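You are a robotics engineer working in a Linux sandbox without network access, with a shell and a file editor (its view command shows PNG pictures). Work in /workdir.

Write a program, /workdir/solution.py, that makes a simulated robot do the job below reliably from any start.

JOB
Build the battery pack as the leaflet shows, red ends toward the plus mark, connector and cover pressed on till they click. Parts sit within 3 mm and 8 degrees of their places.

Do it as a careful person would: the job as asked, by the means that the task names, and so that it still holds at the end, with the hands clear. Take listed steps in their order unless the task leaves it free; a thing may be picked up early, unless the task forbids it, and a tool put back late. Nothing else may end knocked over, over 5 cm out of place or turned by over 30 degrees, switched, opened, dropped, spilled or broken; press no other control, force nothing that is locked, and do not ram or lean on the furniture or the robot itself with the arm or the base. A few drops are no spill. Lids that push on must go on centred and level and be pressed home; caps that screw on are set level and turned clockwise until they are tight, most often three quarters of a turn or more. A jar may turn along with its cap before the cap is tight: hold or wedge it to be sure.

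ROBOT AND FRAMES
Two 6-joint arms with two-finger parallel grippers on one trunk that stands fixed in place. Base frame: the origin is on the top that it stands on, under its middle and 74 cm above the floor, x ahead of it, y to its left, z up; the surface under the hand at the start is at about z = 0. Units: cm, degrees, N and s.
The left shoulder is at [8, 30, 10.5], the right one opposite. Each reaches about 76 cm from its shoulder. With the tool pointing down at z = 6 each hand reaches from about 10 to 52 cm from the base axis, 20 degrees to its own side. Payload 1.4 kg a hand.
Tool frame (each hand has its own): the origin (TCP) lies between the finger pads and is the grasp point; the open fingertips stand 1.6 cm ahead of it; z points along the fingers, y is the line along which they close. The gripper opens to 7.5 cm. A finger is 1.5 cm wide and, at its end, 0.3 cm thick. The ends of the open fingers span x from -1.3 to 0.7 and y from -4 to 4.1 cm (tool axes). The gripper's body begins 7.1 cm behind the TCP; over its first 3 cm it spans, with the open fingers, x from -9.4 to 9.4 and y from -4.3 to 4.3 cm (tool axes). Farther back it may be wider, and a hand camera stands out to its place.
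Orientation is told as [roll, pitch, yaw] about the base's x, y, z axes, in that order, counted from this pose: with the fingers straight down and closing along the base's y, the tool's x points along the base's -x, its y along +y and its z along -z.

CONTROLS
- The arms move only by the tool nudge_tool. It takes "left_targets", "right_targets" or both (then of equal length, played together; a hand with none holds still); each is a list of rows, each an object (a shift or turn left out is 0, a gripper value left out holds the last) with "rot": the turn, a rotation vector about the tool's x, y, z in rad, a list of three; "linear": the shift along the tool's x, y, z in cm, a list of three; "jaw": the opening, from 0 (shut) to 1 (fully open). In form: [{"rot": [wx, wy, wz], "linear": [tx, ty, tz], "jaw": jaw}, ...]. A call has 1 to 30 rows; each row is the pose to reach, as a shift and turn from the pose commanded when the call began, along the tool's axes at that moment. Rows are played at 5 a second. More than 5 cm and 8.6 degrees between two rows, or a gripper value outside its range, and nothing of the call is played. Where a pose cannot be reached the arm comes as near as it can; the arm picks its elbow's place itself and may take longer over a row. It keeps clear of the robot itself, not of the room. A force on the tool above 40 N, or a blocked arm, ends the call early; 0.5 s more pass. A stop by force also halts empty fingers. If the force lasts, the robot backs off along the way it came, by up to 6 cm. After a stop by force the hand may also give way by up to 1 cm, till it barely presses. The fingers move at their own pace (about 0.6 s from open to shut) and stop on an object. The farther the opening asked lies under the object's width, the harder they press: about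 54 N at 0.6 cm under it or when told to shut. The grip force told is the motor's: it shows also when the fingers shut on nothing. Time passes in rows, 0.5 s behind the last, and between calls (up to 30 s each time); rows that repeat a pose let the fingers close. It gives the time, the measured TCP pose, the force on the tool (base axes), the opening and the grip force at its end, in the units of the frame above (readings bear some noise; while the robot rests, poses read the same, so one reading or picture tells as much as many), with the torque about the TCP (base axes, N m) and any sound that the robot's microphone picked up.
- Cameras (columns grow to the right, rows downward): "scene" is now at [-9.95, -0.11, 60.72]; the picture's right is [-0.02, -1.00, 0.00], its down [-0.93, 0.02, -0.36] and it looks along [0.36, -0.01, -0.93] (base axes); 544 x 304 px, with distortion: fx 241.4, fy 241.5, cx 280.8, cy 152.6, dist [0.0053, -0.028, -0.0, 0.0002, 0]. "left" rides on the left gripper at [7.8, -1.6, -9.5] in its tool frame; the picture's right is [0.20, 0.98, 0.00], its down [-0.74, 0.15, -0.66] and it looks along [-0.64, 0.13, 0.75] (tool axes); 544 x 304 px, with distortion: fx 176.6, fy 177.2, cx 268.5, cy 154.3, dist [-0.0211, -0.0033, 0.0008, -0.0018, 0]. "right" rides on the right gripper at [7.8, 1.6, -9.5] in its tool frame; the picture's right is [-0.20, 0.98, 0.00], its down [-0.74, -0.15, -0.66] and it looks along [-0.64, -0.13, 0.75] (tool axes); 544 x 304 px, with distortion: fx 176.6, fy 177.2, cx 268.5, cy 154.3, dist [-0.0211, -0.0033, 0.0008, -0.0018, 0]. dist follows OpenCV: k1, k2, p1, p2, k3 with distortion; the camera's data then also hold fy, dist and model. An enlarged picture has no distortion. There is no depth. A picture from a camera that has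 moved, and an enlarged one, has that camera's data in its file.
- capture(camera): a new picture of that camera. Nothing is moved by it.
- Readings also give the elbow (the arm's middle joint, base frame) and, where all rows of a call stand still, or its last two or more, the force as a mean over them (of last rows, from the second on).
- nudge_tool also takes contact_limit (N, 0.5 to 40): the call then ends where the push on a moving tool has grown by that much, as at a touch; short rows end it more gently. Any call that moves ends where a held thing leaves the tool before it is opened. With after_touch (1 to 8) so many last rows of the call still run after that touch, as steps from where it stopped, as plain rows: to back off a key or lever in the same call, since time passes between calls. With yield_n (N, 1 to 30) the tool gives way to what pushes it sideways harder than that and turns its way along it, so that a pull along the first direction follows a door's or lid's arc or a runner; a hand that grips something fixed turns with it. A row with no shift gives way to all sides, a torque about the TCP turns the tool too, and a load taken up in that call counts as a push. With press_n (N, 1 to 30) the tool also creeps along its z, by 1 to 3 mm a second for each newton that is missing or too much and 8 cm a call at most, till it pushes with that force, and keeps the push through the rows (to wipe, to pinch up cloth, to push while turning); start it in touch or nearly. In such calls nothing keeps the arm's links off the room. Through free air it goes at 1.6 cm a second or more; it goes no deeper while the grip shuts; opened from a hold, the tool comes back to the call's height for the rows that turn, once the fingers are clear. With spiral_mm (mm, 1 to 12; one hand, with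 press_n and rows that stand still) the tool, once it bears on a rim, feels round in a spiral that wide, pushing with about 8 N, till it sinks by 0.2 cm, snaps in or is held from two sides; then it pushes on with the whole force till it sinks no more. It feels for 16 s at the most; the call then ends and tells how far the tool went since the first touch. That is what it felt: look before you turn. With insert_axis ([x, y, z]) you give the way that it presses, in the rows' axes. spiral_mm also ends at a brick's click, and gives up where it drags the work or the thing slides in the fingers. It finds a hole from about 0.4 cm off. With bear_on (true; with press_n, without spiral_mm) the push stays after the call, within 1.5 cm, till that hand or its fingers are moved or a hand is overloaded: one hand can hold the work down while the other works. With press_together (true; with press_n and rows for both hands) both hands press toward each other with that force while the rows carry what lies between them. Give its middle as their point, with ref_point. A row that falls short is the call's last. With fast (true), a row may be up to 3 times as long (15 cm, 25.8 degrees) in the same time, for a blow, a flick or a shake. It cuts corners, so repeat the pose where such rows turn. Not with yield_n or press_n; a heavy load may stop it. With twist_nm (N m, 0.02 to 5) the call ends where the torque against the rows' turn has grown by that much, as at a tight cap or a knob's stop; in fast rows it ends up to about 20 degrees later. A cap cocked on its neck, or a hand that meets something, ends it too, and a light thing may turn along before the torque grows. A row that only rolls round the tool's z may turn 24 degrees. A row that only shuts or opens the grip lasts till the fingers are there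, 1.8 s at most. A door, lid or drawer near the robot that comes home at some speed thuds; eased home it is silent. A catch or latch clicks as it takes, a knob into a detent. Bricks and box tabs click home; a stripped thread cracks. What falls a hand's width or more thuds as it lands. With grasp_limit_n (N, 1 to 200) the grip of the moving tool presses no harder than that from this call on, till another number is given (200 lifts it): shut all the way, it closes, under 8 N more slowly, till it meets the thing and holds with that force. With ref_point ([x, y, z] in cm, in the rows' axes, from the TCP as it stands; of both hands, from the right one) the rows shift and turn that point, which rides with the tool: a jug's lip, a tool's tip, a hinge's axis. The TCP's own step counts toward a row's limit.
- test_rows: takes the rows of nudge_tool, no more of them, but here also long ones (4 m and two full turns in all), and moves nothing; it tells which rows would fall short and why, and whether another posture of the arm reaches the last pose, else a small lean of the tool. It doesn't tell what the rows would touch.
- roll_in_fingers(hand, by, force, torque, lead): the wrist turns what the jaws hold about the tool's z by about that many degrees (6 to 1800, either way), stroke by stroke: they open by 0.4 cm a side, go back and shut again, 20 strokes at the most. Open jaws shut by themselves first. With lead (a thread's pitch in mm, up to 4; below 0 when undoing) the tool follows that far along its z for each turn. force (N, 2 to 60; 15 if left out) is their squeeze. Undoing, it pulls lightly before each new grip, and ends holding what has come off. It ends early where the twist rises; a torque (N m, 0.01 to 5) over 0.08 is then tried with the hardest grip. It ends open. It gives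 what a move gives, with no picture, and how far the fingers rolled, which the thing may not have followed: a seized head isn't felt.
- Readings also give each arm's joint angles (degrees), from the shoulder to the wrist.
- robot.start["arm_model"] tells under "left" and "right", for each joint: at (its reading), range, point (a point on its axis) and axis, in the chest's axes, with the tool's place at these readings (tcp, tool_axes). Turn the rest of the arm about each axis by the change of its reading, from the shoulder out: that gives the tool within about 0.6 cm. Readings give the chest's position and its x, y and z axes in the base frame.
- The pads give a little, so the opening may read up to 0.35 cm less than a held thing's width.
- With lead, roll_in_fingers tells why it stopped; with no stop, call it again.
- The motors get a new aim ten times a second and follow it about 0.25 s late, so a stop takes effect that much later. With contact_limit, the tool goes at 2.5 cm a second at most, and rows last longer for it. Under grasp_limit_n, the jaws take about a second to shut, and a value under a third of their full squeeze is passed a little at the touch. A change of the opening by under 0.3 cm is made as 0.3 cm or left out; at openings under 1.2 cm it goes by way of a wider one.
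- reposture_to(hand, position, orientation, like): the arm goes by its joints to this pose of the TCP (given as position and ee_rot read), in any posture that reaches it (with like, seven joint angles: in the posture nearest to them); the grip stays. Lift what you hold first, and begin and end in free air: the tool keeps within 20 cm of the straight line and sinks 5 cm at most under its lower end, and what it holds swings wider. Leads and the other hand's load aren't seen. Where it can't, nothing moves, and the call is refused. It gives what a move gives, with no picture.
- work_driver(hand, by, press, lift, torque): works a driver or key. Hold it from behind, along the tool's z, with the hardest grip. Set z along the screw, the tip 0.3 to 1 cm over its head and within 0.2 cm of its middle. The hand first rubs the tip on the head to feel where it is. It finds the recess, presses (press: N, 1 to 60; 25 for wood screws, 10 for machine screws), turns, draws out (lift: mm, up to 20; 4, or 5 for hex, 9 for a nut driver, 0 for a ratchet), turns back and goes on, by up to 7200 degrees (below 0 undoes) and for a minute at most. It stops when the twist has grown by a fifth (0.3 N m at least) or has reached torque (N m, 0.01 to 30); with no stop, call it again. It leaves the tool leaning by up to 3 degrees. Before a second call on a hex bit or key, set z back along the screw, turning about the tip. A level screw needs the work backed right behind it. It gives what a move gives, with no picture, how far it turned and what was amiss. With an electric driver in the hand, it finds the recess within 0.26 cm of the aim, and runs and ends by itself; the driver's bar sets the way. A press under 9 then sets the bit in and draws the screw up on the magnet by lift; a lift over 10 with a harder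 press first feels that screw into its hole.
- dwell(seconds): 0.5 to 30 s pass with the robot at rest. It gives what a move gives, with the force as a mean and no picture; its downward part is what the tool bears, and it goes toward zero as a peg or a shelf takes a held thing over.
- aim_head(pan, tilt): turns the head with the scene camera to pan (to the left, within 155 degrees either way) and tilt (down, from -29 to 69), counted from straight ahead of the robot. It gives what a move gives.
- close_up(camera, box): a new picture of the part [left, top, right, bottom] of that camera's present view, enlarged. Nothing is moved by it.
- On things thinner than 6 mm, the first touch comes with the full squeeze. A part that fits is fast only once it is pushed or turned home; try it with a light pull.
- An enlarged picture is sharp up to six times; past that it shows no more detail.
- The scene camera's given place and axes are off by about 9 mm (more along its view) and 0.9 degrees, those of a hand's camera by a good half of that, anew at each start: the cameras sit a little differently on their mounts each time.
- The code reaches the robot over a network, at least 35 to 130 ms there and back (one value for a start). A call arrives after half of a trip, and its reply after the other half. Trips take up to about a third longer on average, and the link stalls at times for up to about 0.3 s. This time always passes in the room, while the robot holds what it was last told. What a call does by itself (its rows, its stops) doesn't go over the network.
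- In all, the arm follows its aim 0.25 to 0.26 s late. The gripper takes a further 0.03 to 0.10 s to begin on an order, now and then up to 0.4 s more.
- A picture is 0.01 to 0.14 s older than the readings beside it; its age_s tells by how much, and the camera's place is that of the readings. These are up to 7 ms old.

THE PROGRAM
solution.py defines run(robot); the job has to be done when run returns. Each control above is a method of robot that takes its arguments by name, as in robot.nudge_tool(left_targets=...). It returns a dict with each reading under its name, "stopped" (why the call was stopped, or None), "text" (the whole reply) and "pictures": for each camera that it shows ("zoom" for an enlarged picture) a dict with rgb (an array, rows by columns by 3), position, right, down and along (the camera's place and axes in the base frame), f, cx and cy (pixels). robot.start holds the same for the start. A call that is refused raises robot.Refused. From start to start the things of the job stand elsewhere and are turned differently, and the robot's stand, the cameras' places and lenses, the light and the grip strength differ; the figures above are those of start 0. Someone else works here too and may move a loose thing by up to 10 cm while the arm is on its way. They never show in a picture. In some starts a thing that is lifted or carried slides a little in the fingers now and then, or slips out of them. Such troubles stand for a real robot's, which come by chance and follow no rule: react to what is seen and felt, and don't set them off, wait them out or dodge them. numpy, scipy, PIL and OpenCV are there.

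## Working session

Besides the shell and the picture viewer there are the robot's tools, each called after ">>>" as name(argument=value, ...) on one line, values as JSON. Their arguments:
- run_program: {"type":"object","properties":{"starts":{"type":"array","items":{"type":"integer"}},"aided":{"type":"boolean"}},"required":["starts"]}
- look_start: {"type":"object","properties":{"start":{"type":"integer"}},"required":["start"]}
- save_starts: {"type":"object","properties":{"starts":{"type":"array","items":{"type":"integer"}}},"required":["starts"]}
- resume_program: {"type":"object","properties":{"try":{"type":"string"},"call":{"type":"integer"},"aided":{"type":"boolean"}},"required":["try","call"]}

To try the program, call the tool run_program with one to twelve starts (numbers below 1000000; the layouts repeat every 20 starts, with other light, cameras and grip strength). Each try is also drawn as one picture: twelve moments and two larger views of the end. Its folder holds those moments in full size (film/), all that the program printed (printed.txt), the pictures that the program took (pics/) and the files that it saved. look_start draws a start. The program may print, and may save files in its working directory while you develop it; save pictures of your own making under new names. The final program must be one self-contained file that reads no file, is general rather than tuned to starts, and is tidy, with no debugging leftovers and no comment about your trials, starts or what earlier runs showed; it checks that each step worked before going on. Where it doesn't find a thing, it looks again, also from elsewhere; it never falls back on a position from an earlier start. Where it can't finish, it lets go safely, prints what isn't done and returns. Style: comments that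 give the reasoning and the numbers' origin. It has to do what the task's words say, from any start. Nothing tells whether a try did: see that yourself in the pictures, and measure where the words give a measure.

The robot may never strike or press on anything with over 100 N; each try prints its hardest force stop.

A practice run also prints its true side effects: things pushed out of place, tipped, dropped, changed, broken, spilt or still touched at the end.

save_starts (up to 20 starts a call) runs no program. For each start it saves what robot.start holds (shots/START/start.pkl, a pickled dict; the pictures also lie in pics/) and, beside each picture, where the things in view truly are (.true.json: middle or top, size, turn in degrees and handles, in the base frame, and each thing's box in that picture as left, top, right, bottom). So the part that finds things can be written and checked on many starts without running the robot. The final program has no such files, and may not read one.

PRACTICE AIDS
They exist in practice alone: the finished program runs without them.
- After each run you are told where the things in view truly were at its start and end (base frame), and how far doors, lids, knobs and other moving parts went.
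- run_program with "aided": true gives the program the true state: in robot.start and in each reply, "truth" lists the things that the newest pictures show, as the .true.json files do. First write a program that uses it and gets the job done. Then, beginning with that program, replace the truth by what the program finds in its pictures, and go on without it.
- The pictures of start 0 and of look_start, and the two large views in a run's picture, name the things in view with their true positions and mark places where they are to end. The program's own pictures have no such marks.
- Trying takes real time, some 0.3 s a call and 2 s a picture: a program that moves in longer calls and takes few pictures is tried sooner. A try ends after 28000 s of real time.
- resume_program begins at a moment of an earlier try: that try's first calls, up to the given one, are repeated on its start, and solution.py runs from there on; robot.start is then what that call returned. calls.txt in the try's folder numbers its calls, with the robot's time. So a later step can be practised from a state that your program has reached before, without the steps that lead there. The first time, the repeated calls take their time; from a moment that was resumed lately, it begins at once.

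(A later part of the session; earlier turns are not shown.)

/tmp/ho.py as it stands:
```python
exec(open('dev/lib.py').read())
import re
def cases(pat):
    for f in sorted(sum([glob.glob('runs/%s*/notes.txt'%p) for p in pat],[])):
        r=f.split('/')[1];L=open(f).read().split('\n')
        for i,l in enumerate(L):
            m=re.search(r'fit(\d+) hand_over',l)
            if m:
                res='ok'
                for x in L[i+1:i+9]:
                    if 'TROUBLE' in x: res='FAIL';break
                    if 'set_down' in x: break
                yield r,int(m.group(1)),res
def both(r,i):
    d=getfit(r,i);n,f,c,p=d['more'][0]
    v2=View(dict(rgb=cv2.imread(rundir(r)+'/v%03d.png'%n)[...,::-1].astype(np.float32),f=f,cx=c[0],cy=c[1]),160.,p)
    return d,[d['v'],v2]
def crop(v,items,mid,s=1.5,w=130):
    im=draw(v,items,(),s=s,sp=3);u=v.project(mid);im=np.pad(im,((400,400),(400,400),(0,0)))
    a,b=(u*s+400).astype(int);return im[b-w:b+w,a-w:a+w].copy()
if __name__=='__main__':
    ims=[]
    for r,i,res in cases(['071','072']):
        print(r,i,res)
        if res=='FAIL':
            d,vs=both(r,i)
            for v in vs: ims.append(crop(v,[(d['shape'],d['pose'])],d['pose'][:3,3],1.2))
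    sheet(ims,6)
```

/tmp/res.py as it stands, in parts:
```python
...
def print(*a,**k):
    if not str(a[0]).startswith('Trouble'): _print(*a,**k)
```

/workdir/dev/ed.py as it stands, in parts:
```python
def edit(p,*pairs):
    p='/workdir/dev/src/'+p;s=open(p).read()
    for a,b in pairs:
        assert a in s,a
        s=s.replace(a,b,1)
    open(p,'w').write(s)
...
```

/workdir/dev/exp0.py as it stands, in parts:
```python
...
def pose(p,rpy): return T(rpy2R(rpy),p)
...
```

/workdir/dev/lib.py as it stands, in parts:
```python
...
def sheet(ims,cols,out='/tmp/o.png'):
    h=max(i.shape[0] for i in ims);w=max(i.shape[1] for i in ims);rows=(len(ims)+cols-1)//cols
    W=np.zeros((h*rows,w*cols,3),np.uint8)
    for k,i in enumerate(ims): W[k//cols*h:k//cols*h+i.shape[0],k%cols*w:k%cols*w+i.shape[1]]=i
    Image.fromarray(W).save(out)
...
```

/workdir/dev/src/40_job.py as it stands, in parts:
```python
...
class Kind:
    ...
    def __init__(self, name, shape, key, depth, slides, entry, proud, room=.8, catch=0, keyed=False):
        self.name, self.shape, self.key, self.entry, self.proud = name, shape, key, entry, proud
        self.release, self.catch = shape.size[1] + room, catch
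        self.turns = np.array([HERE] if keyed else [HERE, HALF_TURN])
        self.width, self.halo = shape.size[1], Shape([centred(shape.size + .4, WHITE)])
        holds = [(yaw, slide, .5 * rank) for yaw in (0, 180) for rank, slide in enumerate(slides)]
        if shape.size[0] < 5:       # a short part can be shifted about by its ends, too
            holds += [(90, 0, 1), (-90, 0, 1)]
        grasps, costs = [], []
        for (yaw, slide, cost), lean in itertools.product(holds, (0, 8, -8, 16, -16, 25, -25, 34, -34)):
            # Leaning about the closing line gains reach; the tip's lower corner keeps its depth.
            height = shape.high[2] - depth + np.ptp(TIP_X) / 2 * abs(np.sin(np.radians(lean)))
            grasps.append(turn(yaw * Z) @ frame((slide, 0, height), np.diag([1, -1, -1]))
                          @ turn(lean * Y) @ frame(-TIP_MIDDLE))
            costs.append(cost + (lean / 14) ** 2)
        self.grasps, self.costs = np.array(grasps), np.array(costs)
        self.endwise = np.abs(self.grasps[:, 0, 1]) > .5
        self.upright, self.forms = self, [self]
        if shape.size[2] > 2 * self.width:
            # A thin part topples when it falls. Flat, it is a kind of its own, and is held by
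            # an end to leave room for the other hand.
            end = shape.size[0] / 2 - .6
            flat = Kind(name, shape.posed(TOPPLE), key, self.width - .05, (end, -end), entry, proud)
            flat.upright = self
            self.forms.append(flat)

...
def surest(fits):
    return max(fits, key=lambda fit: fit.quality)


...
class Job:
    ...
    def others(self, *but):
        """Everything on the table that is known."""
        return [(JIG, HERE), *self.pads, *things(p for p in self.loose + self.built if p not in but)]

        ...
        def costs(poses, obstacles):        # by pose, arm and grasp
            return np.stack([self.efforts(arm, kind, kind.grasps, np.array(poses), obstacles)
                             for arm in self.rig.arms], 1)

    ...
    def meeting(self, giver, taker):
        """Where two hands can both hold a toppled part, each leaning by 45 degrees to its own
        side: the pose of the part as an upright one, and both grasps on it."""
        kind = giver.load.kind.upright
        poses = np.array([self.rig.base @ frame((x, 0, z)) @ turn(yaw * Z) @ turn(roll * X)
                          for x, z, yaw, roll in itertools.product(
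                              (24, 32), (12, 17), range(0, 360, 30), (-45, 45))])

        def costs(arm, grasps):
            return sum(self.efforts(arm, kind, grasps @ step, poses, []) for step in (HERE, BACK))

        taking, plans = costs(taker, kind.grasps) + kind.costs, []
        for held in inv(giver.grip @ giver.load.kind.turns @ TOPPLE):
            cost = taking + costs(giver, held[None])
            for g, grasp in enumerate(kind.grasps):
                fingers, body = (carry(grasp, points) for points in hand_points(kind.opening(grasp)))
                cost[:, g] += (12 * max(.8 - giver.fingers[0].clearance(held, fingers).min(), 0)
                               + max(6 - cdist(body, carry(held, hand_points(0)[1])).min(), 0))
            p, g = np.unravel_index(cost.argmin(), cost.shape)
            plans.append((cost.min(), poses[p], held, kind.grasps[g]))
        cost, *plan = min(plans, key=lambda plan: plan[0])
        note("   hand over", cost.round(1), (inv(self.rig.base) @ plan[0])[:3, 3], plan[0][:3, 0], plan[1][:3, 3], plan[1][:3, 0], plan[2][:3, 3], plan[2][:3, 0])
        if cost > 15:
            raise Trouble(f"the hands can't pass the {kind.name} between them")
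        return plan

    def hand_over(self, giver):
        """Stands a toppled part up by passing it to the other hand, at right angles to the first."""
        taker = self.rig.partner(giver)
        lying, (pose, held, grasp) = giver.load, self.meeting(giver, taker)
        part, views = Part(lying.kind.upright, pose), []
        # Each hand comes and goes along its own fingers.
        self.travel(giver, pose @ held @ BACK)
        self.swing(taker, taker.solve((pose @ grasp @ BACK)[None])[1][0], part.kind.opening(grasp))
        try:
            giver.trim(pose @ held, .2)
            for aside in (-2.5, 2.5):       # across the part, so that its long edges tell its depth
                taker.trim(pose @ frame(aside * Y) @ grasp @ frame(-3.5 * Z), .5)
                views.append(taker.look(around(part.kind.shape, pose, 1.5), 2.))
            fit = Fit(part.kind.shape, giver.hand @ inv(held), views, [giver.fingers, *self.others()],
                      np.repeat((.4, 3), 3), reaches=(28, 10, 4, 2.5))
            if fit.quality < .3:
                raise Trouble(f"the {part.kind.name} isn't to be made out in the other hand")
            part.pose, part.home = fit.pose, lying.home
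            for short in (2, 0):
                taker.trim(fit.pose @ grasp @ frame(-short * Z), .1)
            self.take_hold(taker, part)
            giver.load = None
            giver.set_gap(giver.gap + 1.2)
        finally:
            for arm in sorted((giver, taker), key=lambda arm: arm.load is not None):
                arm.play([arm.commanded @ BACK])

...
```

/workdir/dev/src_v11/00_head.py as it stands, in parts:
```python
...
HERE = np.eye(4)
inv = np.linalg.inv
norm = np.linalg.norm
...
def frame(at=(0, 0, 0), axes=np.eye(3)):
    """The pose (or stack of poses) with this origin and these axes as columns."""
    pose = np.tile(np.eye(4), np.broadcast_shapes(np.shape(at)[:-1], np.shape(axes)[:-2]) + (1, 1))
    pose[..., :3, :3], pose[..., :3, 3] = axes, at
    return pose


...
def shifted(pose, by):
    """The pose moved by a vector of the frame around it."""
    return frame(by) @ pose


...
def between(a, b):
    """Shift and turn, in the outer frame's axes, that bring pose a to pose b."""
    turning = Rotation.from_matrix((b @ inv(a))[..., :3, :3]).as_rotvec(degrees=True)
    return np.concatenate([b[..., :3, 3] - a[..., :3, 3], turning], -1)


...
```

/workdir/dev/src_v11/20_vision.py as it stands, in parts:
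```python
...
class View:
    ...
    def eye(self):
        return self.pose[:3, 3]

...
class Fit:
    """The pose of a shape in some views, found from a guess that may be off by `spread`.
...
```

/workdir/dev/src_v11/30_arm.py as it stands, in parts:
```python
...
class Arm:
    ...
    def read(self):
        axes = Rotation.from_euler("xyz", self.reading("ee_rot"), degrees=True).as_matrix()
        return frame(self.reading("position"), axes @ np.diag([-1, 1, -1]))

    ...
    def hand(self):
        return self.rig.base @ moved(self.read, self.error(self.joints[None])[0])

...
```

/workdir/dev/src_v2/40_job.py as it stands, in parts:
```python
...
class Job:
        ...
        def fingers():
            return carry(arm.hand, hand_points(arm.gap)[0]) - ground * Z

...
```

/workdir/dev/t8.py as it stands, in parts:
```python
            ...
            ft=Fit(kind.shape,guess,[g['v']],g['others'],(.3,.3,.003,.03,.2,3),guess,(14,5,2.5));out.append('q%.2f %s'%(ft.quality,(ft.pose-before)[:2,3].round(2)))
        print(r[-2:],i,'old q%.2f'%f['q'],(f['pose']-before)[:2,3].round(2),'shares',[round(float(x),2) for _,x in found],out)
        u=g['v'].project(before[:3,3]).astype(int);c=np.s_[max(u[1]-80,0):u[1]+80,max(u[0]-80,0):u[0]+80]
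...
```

```bash
cd /workdir && cat > /tmp/ho3.py <<'E'
exec(open('/tmp/ho.py').read().split("if __name__")[0])
ims=[]
for r,i,res in cases(['071','072']):
    d,vs=both(r,i)
    fs,gh=d['others'][0];held=inv(d['guess'])@gh
    t=time.time()
    fits=[]
    for sh in np.vstack([np.zeros(3),.6*np.eye(3),-.6*np.eye(3)]):
        g=d['guess']@frame(sh)
        fits.append(Fit(d['shape'],g,vs,[(fs,g@held),*d['others'][1:]],np.repeat((.3,3),3),reaches=(20,8,4,2.5)))
    f=surest(fits)
    loc=lambda p:between(HERE,inv(d['guess'])@p)
    print(r[9:],i,res,'old q%.2f'%d['q'],loc(d['pose']).round(1),'| multi q%.2f'%f.quality,loc(f.pose).round(1),np.sort([x.quality for x in fits])[::-1].round(2)[:4],'t%.1f'%(time.time()-t))
    if res=='FAIL' or norm(between(f.pose,d['pose'])[:3])>.4:
        for v in vs: ims.append(crop(v,[(d['shape'],f.pose),(d['shape'],d['pose'])],f.pose[:3,3],1.2,110))
sheet(ims,6)
E
OMP_NUM_THREADS=1 python3 /tmp/ho3.py | sed 's/  */ /g'; grep -A14 "fit960 \|fit789 " runs/072_start8042/notes.txt runs/072_start8047/notes.txt -h | cut -c1-170
```

```text
8025 251 ok old q0.67 [ 0. -0.4 -0.4 0.9 -1. 3.3] | multi q0.75 [ 0. -0.3 -0.3 1.1 0.1 3. ] [0.75 0.72 0.71 0.7 ] t0.5
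8025 427 ok old q0.89 [ 0. 0.7 -0.5 0.1 1.5 0.2] | multi q0.90 [ 0.1 0.7 -0.5 0.1 1.5 0.3] [0.9 0.89 0.89 0.86] t0.5
8027 286 FAIL old q0.46 [ 0.2 -0.3 1.1 4.6 -0.7 -1.7] | multi q0.62 [ 0.3 -0.4 1.1 7.8 5.6 -2.2] [0.62 0.55 0.55 0.54] t0.4
8027 459 FAIL old q0.45 [ 0.8 0.1 0.8 0.1 -0.1 -0.4] | multi q0.67 [ 0.2 0.9 0.1 20. -3.9 -1. ] [0.67 0.59 0.52 0.45] t0.4
8030 228 ok old q0.54 [ 0.3 -0.3 -0.3 0.9 0.5 -1.1] | multi q0.56 [ 0.3 -0.3 -0.2 1. 0.4 -1. ] [0.56 0.54 0.54 0.54] t0.2
8034 357 ok old q0.47 [ 0.3 0. -1.3 12.4 -7.5 -3.1] | multi q0.60 [ -0. -0.2 0.2 -17.8 -5.9 -6.7] [0.6 0.58 0.52 0.49] t0.3
8034 583 ok old q0.73 [ 0.2 0.3 -0. -0.7 -0.3 -1.2] | multi q0.72 [ 0.2 0.3 -0. -0.5 -1.5 -1.3] [0.72 0.72 0.71 0.7 ] t0.3
8042 835 ok old q0.58 [-0. 0.6 -0.2 14.7 5.4 2.9] | multi q0.62 [-0. 0.6 -0.2 14.5 6.2 2. ] [0.62 0.62 0.58 0.53] t0.3
8042 960 FAIL old q0.76 [ 0.1 1.1 0.1 -1.7 0.6 -1.2] | multi q0.64 [ 0.1 1.1 0.1 -2. 1. -0.6] [0.64 0.6 0.59 0.59] t0.3
8044 756 ok old q0.90 [ 0.1 0.4 0.1 -0. -0.9 -0.4] | multi q0.90 [ 0.1 0.4 0.1 -0. -0.9 -0.4] [0.9 0.89 0.88 0.78] t0.3
8045 268 ok old q0.60 [ 0.3 0.2 -0.5 3.4 -5.5 -1.8] | multi q0.74 [ 0.6 0.2 -0.5 3.6 -6.7 -1.5] [0.74 0.64 0.57 0.55] t0.3
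8045 613 ok old q0.71 [-0. 0.1 0. 0.8 -0.6 -1.5] | multi q0.76 [-0. 0.1 0. 0.7 -0.7 -1.6] [0.76 0.7 0.68 0.67] t0.4
8047 191 ok old q0.60 [ 0.4 -0. -0.7 -0.9 -0.3 2.4] | multi q0.65 [ 0.4 -0. -0.7 -0.8 -0.1 2.3] [0.65 0.62 0.61 0.61] t0.3
8047 350 ok old q0.50 [ 0.3 -0.6 -1. 4.3 0.6 0.4] | multi q0.56 [ 0.2 -0.7 -1.1 4.4 0.6 -0.4] [0.56 0.55 0.48 0.43] t0.2
8047 564 ok old q0.41 [ 0.3 -0.5 0.1 -3.1 -2.5 -5.7] | multi q0.51 [ 0.2 -0.1 -0.3 -4.2 0. 1.8] [0.51 0.49 0.46 0.46] t0.3
8047 789 FAIL old q0.43 [-0.5 -0.8 -0.5 -0.9 0. -1.2] | multi q0.94 [ 0.7 -0.8 -0.4 -0.8 -1.7 -0.5] [0.94 0.78 0.72 0.6 ] t0.2
8051 229 ok old q0.53 [ 0.6 0.3 0.2 -3.7 -0.3 -0.4] | multi q0.54 [ 0.6 0.3 0.2 -3.7 -0.7 -0.4] [0.54 0.52 0.5 0.49] t0.3
[317]    fit789 locate lying white plate q0.75 n56 [ 0.08 -0.08  0.51 19.71  3.5   3.96  0.07]
[317]    fit790 locate lying white plate q0.47 n43 [  0.12  -0.06   0.04   2.84   0.53 -10.45   0.  ]
[317]    fit791 locate lying white plate q0.47 n43 [ -0.12   0.06   0.04  -2.85  -0.54 -10.44   0.  ]
[317]    fit792 locate lying white plate q0.71 n59 [-0.26  0.14  0.43 -5.44 -2.66  2.06  0.1 ]
[317]    fit793 locate lying white plate q0.71 n59 [ 0.26 -0.14  0.43  5.41  2.7   2.08  0.1 ]
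[317]    fit794 locate lying white plate q0.32 n66 [ 0.21  0.    0.15 -2.36  1.52 -4.6  -0.02]
[317]    fit795 locate lying white plate q0.32 n66 [-0.21 -0.    0.15  2.38 -1.47 -4.54 -0.02]
[317]    fit796 locate lying white plate q0.76 n59 [-0.21  0.09  0.3  -4.12 -2.96 -0.55  0.1 ]
[317]    fit797 locate lying white plate q0.76 n59 [ 0.21 -0.09  0.3   4.15  2.97 -0.55  0.1 ]
[317]    fit798 locate lying white plate q0.53 n55 [-0.12 -0.03 -0.41  2.34  5.14 -8.17 -0.03]
[317]    fit799 locate lying white plate q0.53 n55 [ 0.12  0.02 -0.43 -2.45 -5.65 -8.05 -0.03]
[317]    located [(0.29, False, -11.4, -0.0, 1.4), (0.29, False, -11.4, -0.0, 1.4), (0.28, False, -11.4, 0.0, 0.9), (0.28, False, -11.4, 0.0, 1.0)]
[329]    fit800 locate white plate q0.10 n70 [ 0.03 -0.07  0.17 -2.08  0.39 -0.94  0.06]
[329]    fit801 locate white plate q0.76 n169 [  0.17   0.72  -0.21 -19.45  -1.53  -0.51   0.14]
[329]    fit802 locate white plate q0.76 n169 [-0.17 -0.72 -0.21 19.44  1.53 -0.52  0.14]
--
[421]    fit960 hand_over white plate q0.76 n128 [-0.13 -0.7   0.81  1.68 -1.26 -0.45 -0.01]
[431]    gap 0 -> 0.0 45.4
[432]    gap 6.7 -> 6.73 0.0
[434] TROUBLE the fingers didn't close on the white plate
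[436] set_down right t=777
[443]    gap 4.0 -> 4.03 0.1
[444] retrieve t=792
[456]    fit961 locate white plate q0.19 n101 [ -0.31  -0.03  -0.17 -13.95   0.5    1.29  -0.02]
[456]    fit962 locate white plate q0.48 n56 [ 0.12 -0.12 -0.09 -2.99  4.32 -0.26 -0.01]
[456]    fit963 locate white plate q0.50 n50 [-0.37  0.35 -0.17  5.63 -3.77 -1.66 -0.02]
[456]    fit964 locate white plate q0.03 n39 [ 0.01  0.09 -0.04 -0.42  2.1   0.27  0.  ]
[456]    fit965 locate white plate q0.03 n39 [-0.02 -0.07 -0.03  0.64 -1.93  0.19  0.  ]
[456]    fit966 locate white plate q0.30 n67 [ 0.06 -0.26 -0.31 26.67  3.76 -4.81  0.01]
[456]    fit967 locate white plate q0.31 n67 [ -0.05   0.23  -0.34 -26.2   -4.79  -4.17  -0.01]
[456]    fit968 locate white plate q0.24 n119 [  0.25  -0.45  -0.11 -17.68   9.06   5.31   0.04]
--
[445]    fit789 hand_over white plate q0.43 n47 [ 0.52 -0.05 -0.87  0.3  -1.2  -0.88  0.01]
[454]    gap 0 -> 1.52 57.2
[455]    gap 6.7 -> 6.69 0.0
[457] TROUBLE the fingers didn't close on the white plate
[459] set_down right t=844
[466]    gap 4.0 -> 4.03 0.1
[467] retrieve t=864
[479]    fit790 locate white plate q0.92 n13 [ 0.18  0.16  0.17 -2.08  0.85 -0.37  0.  ]
[479]    fit791 locate white plate q0.92 n13 [-0.18 -0.16  0.17  2.08 -0.85 -0.37  0.  ]
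[479]    fit792 locate white plate q0.83 n12 [ 0.18  0.1  -0.15 -0.1  -2.39 -2.55 -0.  ]
[479]    fit793 locate white plate q0.83 n12 [-0.18 -0.1  -0.15  0.06  2.4  -2.54 -0.  ]
[479]    fit794 locate white plate q0.38 n85 [ 0.32 -0.05 -0.59  1.87 -1.39 -0.77 -0.12]
[479]    fit795 locate white plate q0.38 n85 [-0.31  0.04 -0.58 -1.72  1.38 -0.86 -0.12]
[479]    fit796 locate white plate q0.45 n40 [ 0.16  0.29 -0.04 -3.45  3.81 -1.39  0.01]
[479]    fit797 locate white plate q0.45 n40 [-0.16 -0.29 -0.04  3.32 -3.85 -1.42  0.01]
```

View /tmp/o.png

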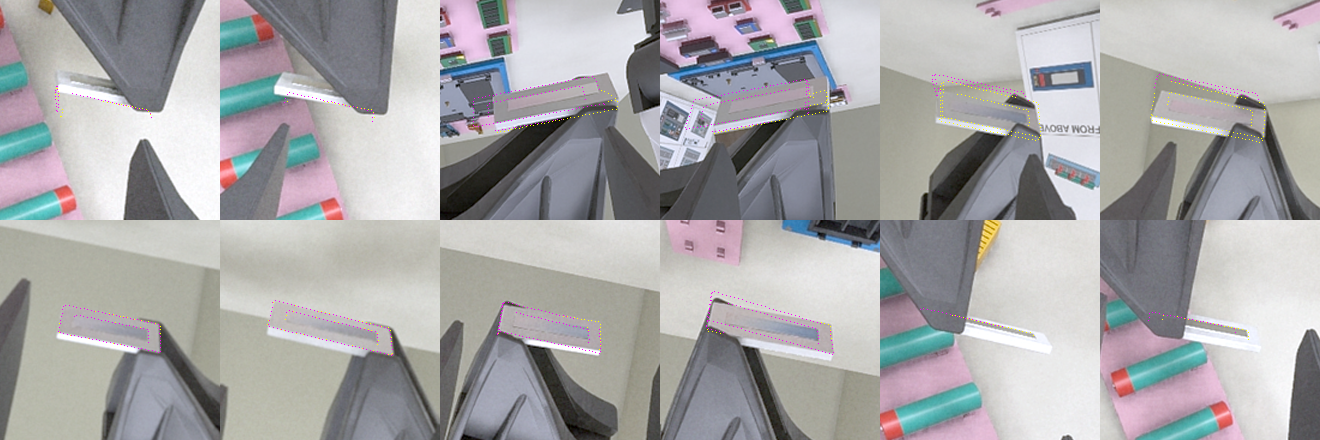

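```bash
cd /workdir && cat > /tmp/e.py <<'E'
exec(open('/workdir/dev/ed.py').read())
edit('40_job.py',
("""        taking, plans = costs(taker, kind.grasps) + kind.costs, []
""","""        # Taken by its narrow ends, the part is easily missed.
        taking, plans = costs(taker, kind.grasps) + kind.costs + 5 * kind.endwise, []
"""),
("""            fit = Fit(part.kind.shape, giver.hand @ inv(held), views, [giver.fingers, *self.others()],
                      np.repeat((.4, 3), 3), reaches=(28, 10, 4, 2.5))
""","""            # The two hands' readings disagree by up to a centimetre, so several places are tried.
            hands = shifted(giver.hand, .6 * np.array([0 * X, X, Y, Z, -X, -Y, -Z]))
            fit = surest(Fit(part.kind.shape, hand @ inv(held), views,
                             [(giver.fingers[0], hand), *self.others()],
                             np.repeat((.3, 3), 3), reaches=(20, 8, 4, 2.5)) for hand in hands)
"""))
E
python3 /tmp/e.py; grep -n "def shifted" -A8 dev/src/00_head.py; cat /tmp/w.py; cat dev/drop.py; grep -h "hand over" runs/07[12]*/notes.txt | cut -c1-150 | sed 's/  */ /g'
```

```text
58:def shifted(pose, by):
59-    """The pose moved by a vector of the frame around it."""
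60-    return frame(by) @ pose
61-
62-
63-def displaced(step, pivot):
64-    """The motion that shifts by step[:3] and turns by step[3:], in and about a pivot pose."""
65-    return pivot @ frame(step[:3]) @ turn(step[3:]) @ inv(pivot)
66-
_WHICH=('plate',);_PHASES=('mid','mid','end')
# induced drops: my own hand opens at a chosen phase, once for a seat
TROUBLES=45
_DROP=dict(done=set(),phase=None,n=0,last=0,trouble=0); _PHASES=globals().get('_PHASES',('lift','mid','mid','end','trim','trim'))
_REPEAT=globals().get('_REPEAT',1)
_WHICH=globals().get('_WHICH',None)
_pl=Job.plan
def _pp(self,*a,**k):
    r=_pl(self,*a,**k); D=_DROP; D['job']=self
    if 'rng' not in D: D['rng']=np.random.default_rng(int(abs(self.rig.base[0,3])*1e4)+globals().get('_SEED',0))
    key=(len(self.open),sum(k[0]==len(self.open) for k in D['done'])%_REPEAT); D['phase']=None
    if key not in D['done'] and (not _WHICH or any(w in r[1].kind.name for w in _WHICH)) and (r[1].kind is not CELL or D['rng'].random()<.6 or D['done'].add(key)):
        D['phase']=D['rng'].choice(_PHASES); D['key']=key
    return r
Job.plan=_pp
_c2=Rig.call
def _cc(self,name,**k):
    D=_DROP
    if name=='nudge_tool' and D['phase']:
        arm=[a for a in self.arms if a.load and a.side+'_targets' in k]
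        names=[f.name for f in traceback.extract_stack()]
        rows=k[arm[0].side+'_targets'] if arm else None
        at=None
        if arm and 'jaw' not in rows[0]:
            if D['phase']=='lift' and 'rise' in names: at=min(1,len(rows)-1)
            if D['phase']=='mid' and 'swing' in names: at=int(D['rng'].integers(len(rows)))
            if D['phase']=='end' and 'swing' in names and len(rows)<30: at=len(rows)-1
            if D['phase']=='trim' and 'trim' in names: at=len(rows)-1
        if at is not None:
            note('DROP',arm[0].load.kind.name,D['phase'],at,len(rows)); D['done'].add(D['key']); D['phase']=None; D['trouble']=D['fh']=0
            rows=rows[:min(at+1,28)]; rows[-1]={**rows[-1],'jaw':min(1,(arm[0].gap+1.2)/7.5)}; rows+=[rows[-1]]*2
            r=_c2(self,name,**{**k,arm[0].side+'_targets':rows[-30:]}); r=dict(r); r['stopped']='dropped'; return r
    return _c2(self,name,**k)
Rig.call=_cc
_fh=Job.retrieve
def _rt(self):
    D=_DROP
    if len(self.open)!=D['last']: D['last']=len(self.open);D['trouble']=0
    D['trouble']+=1
    if D['trouble']>4: raise RuntimeError('stuck')
    _fh(self)
Job.retrieve=_rt
_frh=Job.free_hands
def _f2(self):
    D=_DROP; D['fh']=D.get('fh',0)+1 if D.get('fhk')==len(self.open) else 0; D['fhk']=len(self.open)
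    if D['fh']>12: raise RuntimeError('stuck2')
    _frh(self)
Job.free_hands=_f2
_print=print
def print(*a,**k):
    if not str(a[0]).startswith('Trouble'): _print(*a,**k)
[200] hand over 1.7 [24. 0. 12.] [ 0.87 0.49 -0. ] [-0.7 1.01 0.01] [ 0.91 -0.43 -0.01] [0. 0.07 1.88] [0. 0.99 0.14]
[323] hand over 0.7 [24. 0. 12.] [-1. 0.01 0. ] [ 0.11 2.07 -0.77] [-0.01 -0.14 -0.99] [0.9 0. 1.78] [1. 0. 0.]
[221] hand over 1.6 [24. -0. 12.] [-0.87 0.49 0. ] [1.71 1.46 0.05] [ 0.99 0.14 -0. ] [0. 0.07 1.88] [0. 0.99 0.14]
[314] hand over 1.9 [24. 0. 17.] [ 1. 0.02 -0. ] [-1.64 1.95 -0.04] [-0.99 0.14 0.01] [ 0. -0.52 1.8 ] [ 0. -0.99 -0.14]
[155] hand over 1.9 [24. 0. 12.] [-0.87 0.49 0. ] [1.05 1.05 0.04] [-0.96 -0.28 0.01] [0. 0.07 1.88] [0. 0.99 0.14]
[232] hand over 1.9 [24. 0. 17.] [-0.86 -0.5 0. ] [-0.92 0.93 -0.03] [ 0.96 -0.28 0. ] [ 0. -0.52 1.8 ] [ 0. -0.99 -0.14]
[344] hand over 3.4 [24. -0. 12.] [ 0.87 -0.5 0. ] [-0.07 1.65 0.59] [ 0.01 -0. 1. ] [-0.67 0. 1.88] [-0.99 0. 0.14]
[337] hand over 2.0 [24. -0. 17.] [ 1. -0.01 -0. ] [-1.63 1.78 -0.02] [-0.99 0.14 0. ] [ 0. -0.52 1.8 ] [ 0. -0.99 -0.14]
[411] hand over 1.3 [32. 0. 17.] [-1. 0.01 0. ] [-1.32 2.24 -0.02] [ 1. -0.01 0. ] [ 0. -0.52 1.8 ] [ 0. -0.99 -0.14]
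[383] hand over 1.9 [24. 0. 12.] [-0.87 0.49 0. ] [-2.61 1.5 -0.05] [-0.96 -0.28 -0. ] [0. 0.07 1.88] [0. 0.99 0.14]
[178] hand over 1.5 [24. 0. 12.] [ 1. 0.02 -0. ] [-0.02 1.66 -0.54] [ 0.01 -0.14 -0.99] [-1.12 0. 1.8 ] [-0.99 0. -0.14]
[383] hand over 2.0 [24. 0. 12.] [-1. -0.02 0. ] [ 1.98 1.45 -0. ] [1. 0. 0.01] [ 0. -0.52 1.8 ] [ 0. -0.99 -0.14]
[128] hand over 0.8 [24. 0. 17.] [-1. 0.02 0. ] [-0. 1.52 -0.86] [ 0. -0.14 -0.99] [0.52 0. 1.8 ] [ 0.99 0. -0.14]
[233] hand over 1.9 [24. 0. 12.] [-0.86 0.52 0. ] [1.51 1.27 0.02] [ 0.96 0.27 -0.02] [0. 0.07 1.88] [0. 0.99 0.14]
[346] hand over 2.0 [32. 0. 17.] [-1. 0.02 0. ] [2.24 1.52 0.02] [ 0.96 -0.28 -0.03] [ 0. -0.52 1.8 ] [ 0. -0.99 -0.14]
[436] hand over 1.4 [24. 0. 12.] [-0.86 0.52 0. ] [-1.07 1.36 -0.03] [ 1. -0. -0.02] [0. 0.07 1.88] [0. 0.99 0.14]
[170] hand over 0.0 [24. 0. 12.] [ 0.87 -0.49 -0. ] [0.03 1.76 0.05] [-0. 0.28 0.96] [0.3 0. 1.78] [1. 0. 0.]
```

```bash
cd /workdir && cat > /tmp/e.py <<'E'
exec(open('/workdir/dev/ed.py').read())
edit('40_job.py',
("""        # Taken by its narrow ends, the part is easily missed.
        taking, plans = costs(taker, kind.grasps) + kind.costs + 5 * kind.endwise, []
""","""        taking, plans = costs(taker, kind.grasps) + kind.costs, []
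"""),
("""            # A thin part topples when it falls. Flat, it is a kind of its own, and is held by
            # an end to leave room for the other hand.
""","""            # A thin part topples when it falls. Flat, it is a kind of its own. To leave room for
            # the other hand it is held near an end or, better still, by both ends.
"""),
("""            flat.upright = self
""","""            flat.upright, flat.costs = self, flat.costs + 3 * (flat.endwise.any() & ~flat.endwise)
"""))
E
python3 /tmp/e.py; ./mk.sh /tmp/w.py dev/drop.py
```

```text
ok
```

>>> run_program(starts=[8062,8067,8065,8074,8070,8078], aided=true)

```text
start 8062: the program ran to its end; ended at 1477 s after 912 calls; force stops 0; side effects: none; picture: runs/073_start8062/film.png
truly, at the start (base frame, cm): battery cell middle [25.9, 27.5, 1.5], turned 90.0 degrees; battery cell middle [25.9, 22.9, 1.5], turned 90.0 degrees; battery cell middle [25.9, 18.3, 1.5], turned 90.0 degrees; battery cell middle [25.9, 13.7, 1.5], turned 90.0 degrees; battery cell middle [25.9, 9.1, 1.5], turned 90.0 degrees; battery cell middle [26.2, 2.2, 1.4], turned 90.0 degrees; blue contact plate middle [25.9, -11.9, 1.4], turned -90.0 degrees; white contact plate middle [25.9, -1.5, 1.4], turned -90.0 degrees; white contact plate middle [25.9, -17.1, 1.4], turned -90.0 degrees; red contact plate middle [25.9, -6.7, 1.4], turned -90.0 degrees; protection board middle [37.7, -15.1, 0.9], turned 0.0 degrees; battery connector middle [51.6, -5.5, 0.8], turned -139.0 degrees; battery cover middle [48.5, 14.1, 0.6], turned -82.0 degrees; lid hinge middle [38.9, 41.0, 1.4], turned 0.0 degrees; coin cell middle [31.4, 38.0, 1.0], turned -90.0 degrees; port board middle [31.4, 43.5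, 1.3], turned -90.0 degrees
truly, at the end (base frame, cm): battery connector middle [38.3, -7.3, 2.0], turned -90.0 degrees; battery cover middle [38.3, 5.0, 2.8], turned -90.0 degrees; memory stick middle [24.6, 55.0, 1.0], turned -90.0 degrees; memory stick middle [24.6, 44.8, 1.0], turned -90.0 degrees; radio card middle [31.4, 50.0, 1.0], turned -90.0 degrees; processor middle [31.4, 56.8, 1.0], turned 0.0 degrees; port board middle [31.4, 43.5, 1.3], turned -90.0 degrees; coin cell middle [31.4, 38.0, 1.0], turned -90.0 degrees; speaker middle [38.9, 52.3, 1.4], turned -90.0 degrees; lid hinge middle [38.9, 46.0, 1.4], turned 0.0 degrees; speaker middle [38.9, 57.5, 1.4], turned -90.0 degrees; lid hinge middle [38.9, 41.0, 1.4], turned 0.0 degrees; flat battery middle [47.4, 51.0, 1.3], turned -90.0 degrees
The pack is built.

start 8067: the program ran to its end; ended at 1507 s after 755 calls; force stops 0; side effects: none; picture: runs/073_start8067/film.png
truly, at the start (base frame, cm): battery cell middle [25.9, 12.5, 1.5], turned 90.0 degrees; battery cell middle [25.9, 7.9, 1.5], turned 90.0 degrees; battery cell middle [25.9, 3.3, 1.5], turned 90.0 degrees; battery cell middle [25.9, -1.3, 1.5], turned 90.0 degrees; battery cell middle [25.9, -5.9, 1.5], turned 90.0 degrees; battery cell middle [25.9, -10.5, 1.5], turned 90.0 degrees; blue contact plate middle [25.9, -26.9, 1.4], turned -90.0 degrees; white contact plate middle [25.9, -16.5, 1.4], turned -90.0 degrees; white contact plate middle [25.9, -32.1, 1.4], turned -90.0 degrees; red contact plate middle [25.9, -21.7, 1.4], turned -90.0 degrees; protection board middle [40.0, -38.7, 0.9], turned 41.0 degrees; battery connector middle [17.6, -11.9, 0.8], turned -51.0 degrees; battery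 cover middle [46.9, 5.7, 0.6], turned -80.0 degrees; lid hinge middle [38.9, 31.0, 1.4], turned 0.0 degrees; lid hinge middle [38.9, 26.0, 1.4], turned 0.0 degrees; speaker middle [38.9, 37.3, 1.4], turned -90.0 degrees
truly, at the end (base frame, cm): battery cell middle [25.9, 12.5, 1.5], turned 90.0 degrees; battery cell middle [25.9, 7.9, 1.5], turned 90.0 degrees; battery cell middle [25.9, 3.3, 1.5], turned 90.0 degrees; battery cell middle [25.9, -1.3, 1.5], turned 90.0 degrees; battery cell middle [25.9, -5.9, 1.5], turned 90.0 degrees; battery cell middle [25.9, -10.5, 1.5], turned 90.0 degrees; blue contact plate middle [37.8, 0.7, 2.1], turned -90.0 degrees; white contact plate middle [31.3, -14.1, 2.3], turned -89.0 degrees; white contact plate middle [37.8, -6.5, 2.1], turned -90.0 degrees; red contact plate middle [25.9, -21.7, 1.4], turned -90.0 degrees; protection board middle [40.7, -10.0, 2.1], turned 90.0 degrees; battery connector middle [17.6, -11.9, 0.8], turned -51.0 degrees; battery cover middle [46.9, 5.7, 0.6], turned -80.0 degrees; coin cell middle [31.4, 23.0, 1.0], turned -90.0 degrees; port board middle [31.4, 28.5, 1.3], turned -90.0 degrees; memory stick middle [24.6, 40.0, 1.0], turned -90.0 degrees
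RuntimeError('stuck2')

start 8065: the program ran to its end; ended at 659 s after 413 calls; force stops 0; side effects: none; picture: runs/073_start8065/film.png
truly, at the start (base frame, cm): battery cell middle [25.9, 27.5, 1.5], turned 90.0 degrees; battery cell middle [25.9, 22.9, 1.5], turned 90.0 degrees; battery cell middle [25.9, 18.3, 1.5], turned 90.0 degrees; battery cell middle [25.9, 13.7, 1.5], turned 90.0 degrees; battery cell middle [25.9, 9.1, 1.5], turned 90.0 degrees; battery cell middle [25.5, 4.5, 1.5], turned 90.0 degrees; blue contact plate middle [25.9, -11.9, 1.4], turned -90.0 degrees; white contact plate middle [25.9, -1.5, 1.4], turned -90.0 degrees; white contact plate middle [25.9, -17.1, 1.4], turned -90.0 degrees; red contact plate middle [25.9, -6.7, 1.4], turned -90.0 degrees; protection board middle [42.7, -18.4, 0.9], turned 102.0 degrees; battery connector middle [35.9, -18.4, 0.8], turned -87.0 degrees; battery cover middle [47.6, 18.2, 0.6], turned -85.0 degrees; lid hinge middle [38.9, 41.0, 1.4], turned 0.0 degrees; coin cell middle [31.4, 38.0, 1.0], turned -90.0 degrees; port board middle [31.4, 43.5, 1.3], turned -90.0 degrees
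truly, at the end (base frame, cm): battery cell middle [25.9, 27.5, 1.5], turned 90.0 degrees; battery cell middle [25.9, 22.9, 1.5], turned 90.0 degrees; battery cell middle [25.9, 18.3, 1.5], turned 90.0 degrees; battery cell middle [25.9, 13.7, 1.5], turned 90.0 degrees; battery cell middle [25.9, 9.1, 1.5], turned 90.0 degrees; battery cell middle [25.5, 4.5, 1.5], turned 90.0 degrees; blue contact plate middle [37.8, 15.6, 2.1], turned 91.0 degrees; white contact plate middle [37.9, 8.5, 2.1], turned 89.0 degrees; red contact plate middle [37.9, -6.9, 1.9], turned 93.0 degrees; protection board middle [40.7, 5.0, 2.1], turned -90.0 degrees; battery connector middle [35.9, -18.4, 0.8], turned -87.0 degrees; battery cover middle [47.6, 18.2, 0.6], turned -85.0 degrees; memory stick middle [24.6, 55.0, 1.0], turned -90.0 degrees; memory stick middle [24.6, 44.8, 1.0], turned -90.0 degrees; radio card middle [31.4, 50.0, 1.0], turned -90.0 degrees; processor middle [31.4, 56.8, 1.0], turned 0.0 degrees
RuntimeError('stuck')

start 8074: the program ran to its end; ended at 1127 s after 780 calls; force stops 0; side effects: none; picture: runs/073_start8074/film.png
truly, at the start (base frame, cm): battery cell middle [20.9, 17.5, 1.5], turned 90.0 degrees; battery cell middle [20.9, 12.9, 1.5], turned 90.0 degrees; battery cell middle [20.9, 8.3, 1.5], turned 90.0 degrees; battery cell middle [20.9, 3.7, 1.5], turned 90.0 degrees; battery cell middle [20.9, -0.9, 1.5], turned 90.0 degrees; battery cell middle [20.9, -5.5, 1.5], turned 90.0 degrees; blue contact plate middle [20.9, -21.9, 1.4], turned -90.0 degrees; white contact plate middle [20.9, -11.5, 1.4], turned -90.0 degrees; white contact plate middle [20.9, -27.1, 1.4], turned -90.0 degrees; red contact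 plate middle [20.9, -16.7, 1.4], turned -90.0 degrees; protection board middle [23.0, -37.6, 0.9], turned 90.0 degrees; battery connector middle [33.6, -24.5, 0.8], turned 101.0 degrees; battery cover middle [41.2, 12.6, 0.6], turned -90.0 degrees; lid hinge middle [33.9, 31.0, 1.4], turned 0.0 degrees; lid hinge middle [33.9, 36.0, 1.4], turned 0.0 degrees; flat battery middle [42.4, 41.0, 1.3], turned -90.0 degrees
truly, at the end (base frame, cm): battery connector middle [33.3, -17.3, 2.0], turned 90.0 degrees; battery cover middle [33.3, -5.0, 2.8], turned -90.0 degrees; memory stick middle [19.6, 45.0, 1.0], turned -90.0 degrees; processor middle [26.4, 46.8, 1.0], turned 0.0 degrees; radio card middle [26.4, 40.0, 1.0], turned -90.0 degrees; memory stick middle [19.6, 34.8, 1.0], turned -90.0 degrees; speaker middle [33.9, 47.5, 1.4], turned -90.0 degrees; speaker middle [33.9, 42.3, 1.4], turned -90.0 degrees; port board middle [26.4, 33.5, 1.3], turned -90.0 degrees; lid hinge middle [33.9, 36.0, 1.4], turned 0.0 degrees; coin cell middle [26.4, 28.0, 1.0], turned -90.0 degrees; lid hinge middle [33.9, 31.0, 1.4], turned 0.0 degrees; flat battery middle [42.4, 41.0, 1.3], turned -90.0 degrees
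The pack is built.

start 8070: the program ran to its end; ended at 1193 s after 821 calls; force stops 0; side effects: none; picture: runs/073_start8070/film.png
truly, at the start (base frame, cm): battery cell middle [20.9, 17.5, 1.5], turned 90.0 degrees; battery cell middle [20.9, 12.9, 1.5], turned 90.0 degrees; battery cell middle [21.3, 8.3, 1.5], turned 90.0 degrees; battery cell middle [20.9, 3.7, 1.5], turned 90.0 degrees; battery cell middle [20.9, -0.9, 1.5], turned 90.0 degrees; battery cell middle [20.9, -5.5, 1.5], turned 90.0 degrees; blue contact plate middle [20.9, -21.9, 1.4], turned -90.0 degrees; white contact plate middle [20.9, -11.5, 1.4], turned -90.0 degrees; white contact plate middle [20.9, -27.1, 1.4], turned -90.0 degrees; red contact plate middle [20.9, -16.7, 1.4], turned -90.0 degrees; protection board middle [34.1, -25.4, 0.9], turned 1.0 degrees; battery connector middle [26.9, -33.5, 0.8], turned -146.0 degrees; battery cover middle [42.2, 6.8, 0.6], turned -86.0 degrees; lid hinge middle [33.9, 31.0, 1.4], turned 0.0 degrees; lid hinge middle [33.9, 36.0, 1.4], turned 0.0 degrees; flat battery middle [42.4, 41.0, 1.3], turned -90.0 degrees
truly, at the end (base frame, cm): battery connector middle [33.3, -17.3, 2.0], turned -90.0 degrees; battery cover middle [33.3, -5.0, 2.8], turned -90.0 degrees; memory stick middle [19.6, 45.0, 1.0], turned -90.0 degrees; processor middle [26.4, 46.8, 1.0], turned 0.0 degrees; radio card middle [26.4, 40.0, 1.0], turned -90.0 degrees; memory stick middle [19.6, 34.8, 1.0], turned -90.0 degrees; speaker middle [33.9, 47.5, 1.4], turned -90.0 degrees; speaker middle [33.9, 42.3, 1.4], turned -90.0 degrees; port board middle [26.4, 33.5, 1.3], turned -90.0 degrees; lid hinge middle [33.9, 36.0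, 1.4], turned 0.0 degrees; coin cell middle [26.4, 28.0, 1.0], turned -90.0 degrees; lid hinge middle [33.9, 31.0, 1.4], turned 0.0 degrees; flat battery middle [42.4, 41.0, 1.3], turned -90.0 degrees
The pack is built.

start 8078: the program ran to its end; ended at 1094 s after 668 calls; force stops 0; side effects: none; picture: runs/073_start8078/film.png
truly, at the start (base frame, cm): battery cell middle [25.9, 32.5, 1.5], turned 90.0 degrees; battery cell middle [25.9, 27.9, 1.5], turned 90.0 degrees; battery cell middle [26.4, 23.3, 1.5], turned 90.0 degrees; battery cell middle [25.9, 18.7, 1.5], turned 90.0 degrees; battery cell middle [25.9, 14.1, 1.5], turned 90.0 degrees; battery cell middle [26.0, 6.6, 1.4], turned 91.0 degrees; blue contact plate middle [25.9, -6.9, 1.4], turned -90.0 degrees; white contact plate middle [25.9, 3.5, 1.4], turned -90.0 degrees; white contact plate middle [25.9, -12.1, 1.4], turned -90.0 degrees; red contact plate middle [25.9, -1.7, 1.4], turned -90.0 degrees; protection board middle [28.6, -22.6, 0.9], turned -45.0 degrees; battery connector middle [18.2, -0.1, 0.8], turned 27.0 degrees; battery cover middle [46.3, 22.9, 0.6], turned -73.0 degrees; coin cell middle [31.4, 43.0, 1.0], turned -90.0 degrees; lid hinge middle [38.9, 46.0, 1.4], turned 0.0 degrees; port board middle [31.4, 48.5, 1.3], turned -90.0 degrees
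truly, at the end (base frame, cm): battery cell middle [25.9, 32.5, 1.5], turned 90.0 degrees; battery cell middle [25.9, 14.1, 1.5], turned 90.0 degrees; battery cell middle [26.0, 6.6, 1.4], turned 91.0 degrees; blue contact plate middle [37.9, 20.6, 2.1], turned -89.0 degrees; white contact plate middle [38.0, 7.0, 2.3], turned -96.0 degrees; white contact plate middle [37.8, 13.6, 2.1], turned 91.0 degrees; red contact plate middle [25.9, -1.7, 1.4], turned -90.0 degrees; protection board middle [40.6, 10.0, 2.1], turned 90.0 degrees; battery connector middle [18.2, -0.1, 0.8], turned 27.0 degrees; battery cover middle [46.3, 22.9, 0.6], turned -73.0 degrees; coin cell middle [31.4, 43.0, 1.0], turned -90.0 degrees; memory stick middle [24.6, 49.8, 1.0], turned -90.0 degrees; port board middle [31.4, 48.5, 1.3], turned -90.0 degrees
RuntimeError('stuck2')
```

```bash
cd /workdir; for s in 8062 8067 8065 8074 8070 8078; do echo "== $s"; grep -E "DROP|TROUBLE|hand over|fetch|located|hand_over white|hand_over (red|blue)|^\[[0-9]+\] place" runs/073_start$s/notes.txt | grep -v "place.*cell" | cut -c1-150 | sed 's/  */ /g' | awk -v s=$s '(s==8062||s==8074||s==8070){ if($0~/DROP|TROUBLE|hand_over/) print; next} {print}' | head -48; done
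```

```text
== 8062
[106] DROP blue plate mid 18 30
[108] TROUBLE the blue plate has slipped out of the fingers
[213] DROP white plate end 18 19
[215] TROUBLE the white plate has slipped out of the fingers
[299] DROP white plate end 7 8
[301] TROUBLE the white plate has slipped out of the fingers
[446] DROP red plate mid 7 10
[448] TROUBLE the red plate has slipped out of the fingers
[485] TROUBLE the fingers didn't close on the red plate
[534] TROUBLE the fingers didn't close on the red plate
== 8067
[73] place right board t=125
[139] place right blue plate t=191
[139] DROP blue plate mid 0 22
[141] TROUBLE the blue plate has slipped out of the fingers
[155] located [(0.41, True, -12.5, -17.1, 1.2), (0.41, True, -12.5, -17.1, 1.2), (0.4, True, -12.5, -17.0, 1.3), (0.39, True, -12.5, -17.0, 1.3)]
[183] place right blue plate t=253
[222] place right white plate t=300
[222] DROP white plate mid 6 11
[224] TROUBLE the white plate has slipped out of the fingers
[238] located [(0.17, True, 1.6, 8.0, 3.2), (0.11, True, 2.8, 8.5, 2.4), (0.09, True, 2.7, 8.5, 2.4)]
[250] located []
[280] place right white plate t=425
[313] TROUBLE no grasp brings the white plate to its seat
[341] TROUBLE no grasp brings the white plate to its seat
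[384] TROUBLE the fingers didn't close on the white plate
[398] located []
[446] TROUBLE no grasp brings the white plate to its seat
[478] TROUBLE the arm was stopped on its way
[512] TROUBLE the arm was stopped on its way
[547] TROUBLE the fingers didn't close on the white plate
[562] located [(0.46, True, 16.7, -12.9, -0.6), (0.42, True, 16.7, -13.2, -0.7), (0.28, True, 16.7, -18.1, 0.2), (0.19, True, 16.5, -18.8, 0.6)]
[574] located []
[603] TROUBLE the arm was stopped on its way
[649] TROUBLE the white plate keeps turning up elsewhere
[681] TROUBLE the arm was stopped on its way
[725] TROUBLE the white plate isn't where it was
[755] TROUBLE the arm was stopped on its way
== 8065
[69] place right board t=111
[100] place left blue plate t=152
[136] place left white plate t=190
[136] DROP white plate mid 6 8
[138] TROUBLE the white plate has slipped out of the fingers
[152] located [(0.73, True, -1.7, 1.7, 3.0), (0.73, True, -1.7, 1.7, 3.0), (0.73, True, -1.7, 1.7, 3.0), (0.7, True, -1.7, 1.7, 3.0)]
[152] fetch left 1.2 [ 0. -0.3 1.78] [ 0. 0. -1.] -0.2 [-1.74 1.7 2.99] [0. 0. 1.]
[195] place right white plate t=278
[223] place right white plate t=327
[223] DROP white plate end 24 25
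[225] TROUBLE the white plate has slipped out of the fingers
[241] located [(0.64, True, -0.2, 3.6, 2.4), (0.61, True, -0.2, 3.6, 2.4), (0.61, True, -0.2, 3.6, 2.4), (0.52, True, -0.8, 3.6, 2.3)]
[241] fetch left 1.2 [0.73 0. 1.79] [-0.28 0. -0.96] 1.9 [-0.17 3.58 2.42] [-0.15 -0. 0.99]
[282] place right white plate t=453
[314] place right red plate t=499
[314] DROP red plate mid 10 11
[316] TROUBLE the red plate has slipped out of the fingers
[330] located [(0.66, False, -0.6, -11.9, 2.0), (0.66, False, -0.6, -11.9, 2.0), (0.65, False, -0.6, -11.9, 1.9), (0.65, False, -0.6, -11.9, 1.9)]
[330] fetch right 1.2 [-0. -0.15 1.63] [ 0. 0.28 -0.96] 1.7 [ -0.6 -11.93 1.95] [ 0.03 -0.48 0.88]
[337] TROUBLE the fingers didn't close on the red plate
[351] located [(0.62, False, -0.6, -11.9, 2.0), (0.62, False, -0.6, -11.9, 2.0), (0.62, False, -0.6, -11.9, 2.0), (0.61, False, -0.6, -11.9, 2.0)]
[351] fetch right 1.2 [0. 0.52 1.47] [-0. -0.14 -0.99] 6.0 [ -0.61 -11.93 1.97] [ 0.04 -0.48 0.88]
[360] TROUBLE the red plate is held back by something
[374] located [(0.64, False, -0.4, -11.9, 2.0), (0.64, False, -0.4, -11.9, 2.0), (0.64, False, -0.4, -11.9, 2.0), (0.64, False, -0.4, -11.9, 2.0)]
[374] fetch right 1.2 [1.72 0. 1.56] [ 0.14 0. -0.99] 6.7 [ -0.41 -11.93 1.97] [ 0.04 -0.49 0.87]
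[384] TROUBLE the fingers didn't close on the red plate
[398] located [(0.63, False, -0.4, -11.9, 2.0), (0.63, False, -0.4, -11.9, 2.0), (0.63, False, -0.4, -11.9, 2.0), (0.63, False, -0.4, -11.9, 2.0)]
[398] fetch right 1.2 [-0. -0.15 1.63] [ 0. 0.28 -0.96] 8.2 [ -0.43 -11.93 1.97] [ 0.04 -0.46 0.89]
[408] TROUBLE the red plate is held back by something
== 8074
[114] DROP blue plate mid 8 24
[116] TROUBLE the blue plate has slipped out of the fingers
[229] DROP white plate mid 1 13
[231] TROUBLE the white plate has slipped out of the fingers
[335] DROP white plate end 15 16
[337] TROUBLE the white plate has slipped out of the fingers
[420] DROP red plate mid 5 9
[422] TROUBLE the red plate has slipped out of the fingers
== 8070
[104] DROP blue plate mid 13 23
[106] TROUBLE the blue plate has slipped out of the fingers
[204] DROP white plate end 7 8
[206] TROUBLE the white plate has slipped out of the fingers
[228] TROUBLE the fingers didn't close on the white plate
[251] TROUBLE the fingers didn't close on the white plate
[354] DROP white plate end 15 16
[356] TROUBLE the white plate has slipped out of the fingers
[380] TROUBLE the fingers didn't close on the white plate
[471] DROP red plate mid 4 9
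[473] TROUBLE the red plate has slipped out of the fingers
== 8078
[72] place right board t=121
[123] place left blue plate t=178
[123] DROP blue plate mid 8 15
[125] TROUBLE the blue plate has slipped out of the fingers
[139] located [(0.57, True, -2.4, -1.9, 3.0), (0.56, True, -2.4, -1.9, 3.0), (0.56, True, -2.4, -1.9, 3.0), (0.56, True, -2.4, -1.9, 3.0)]
[139] fetch left 1.2 [-0.3 0. 1.78] [ 0. 0. -1.] -1.2 [-2.37 -1.87 3.01] [0.01 0.01 1. ]
[186] place left blue plate t=273
[217] place left white plate t=317
[245] place right white plate t=364
[245] DROP white plate mid 10 11
[247] TROUBLE the white plate has slipped out of the fingers
[263] located [(0.35, True, -0.5, -2.4, 1.6), (0.31, False, -0.1, -3.0, 2.3), (0.31, False, -0.1, -3.0, 2.3), (0.29, True, -0.0, -2.4, 1.3)]
[263] fetch left 1.2 [0. 0.3 1.78] [ 0. 0. -1.] 4.2 [-0.5 -2.4 1.56] [-0. 0.07 1. ]
[271] TROUBLE the fingers didn't close on the white plate
[285] located []
[312] TROUBLE no grasp brings the white plate to its seat
[340] TROUBLE no grasp brings the white plate to its seat
[368] TROUBLE no grasp brings the white plate to its seat
[396] TROUBLE no grasp brings the white plate to its seat
[437] TROUBLE the white plate isn't where it was
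[477] TROUBLE the white plate isn't where it was
[517] TROUBLE the white plate isn't where it was
[544] TROUBLE no grasp brings the white plate to its seat
[613] TROUBLE the white plate isn't where it was
[640] TROUBLE no grasp brings the white plate to its seat
[668] TROUBLE no grasp brings the white plate to its seat
```

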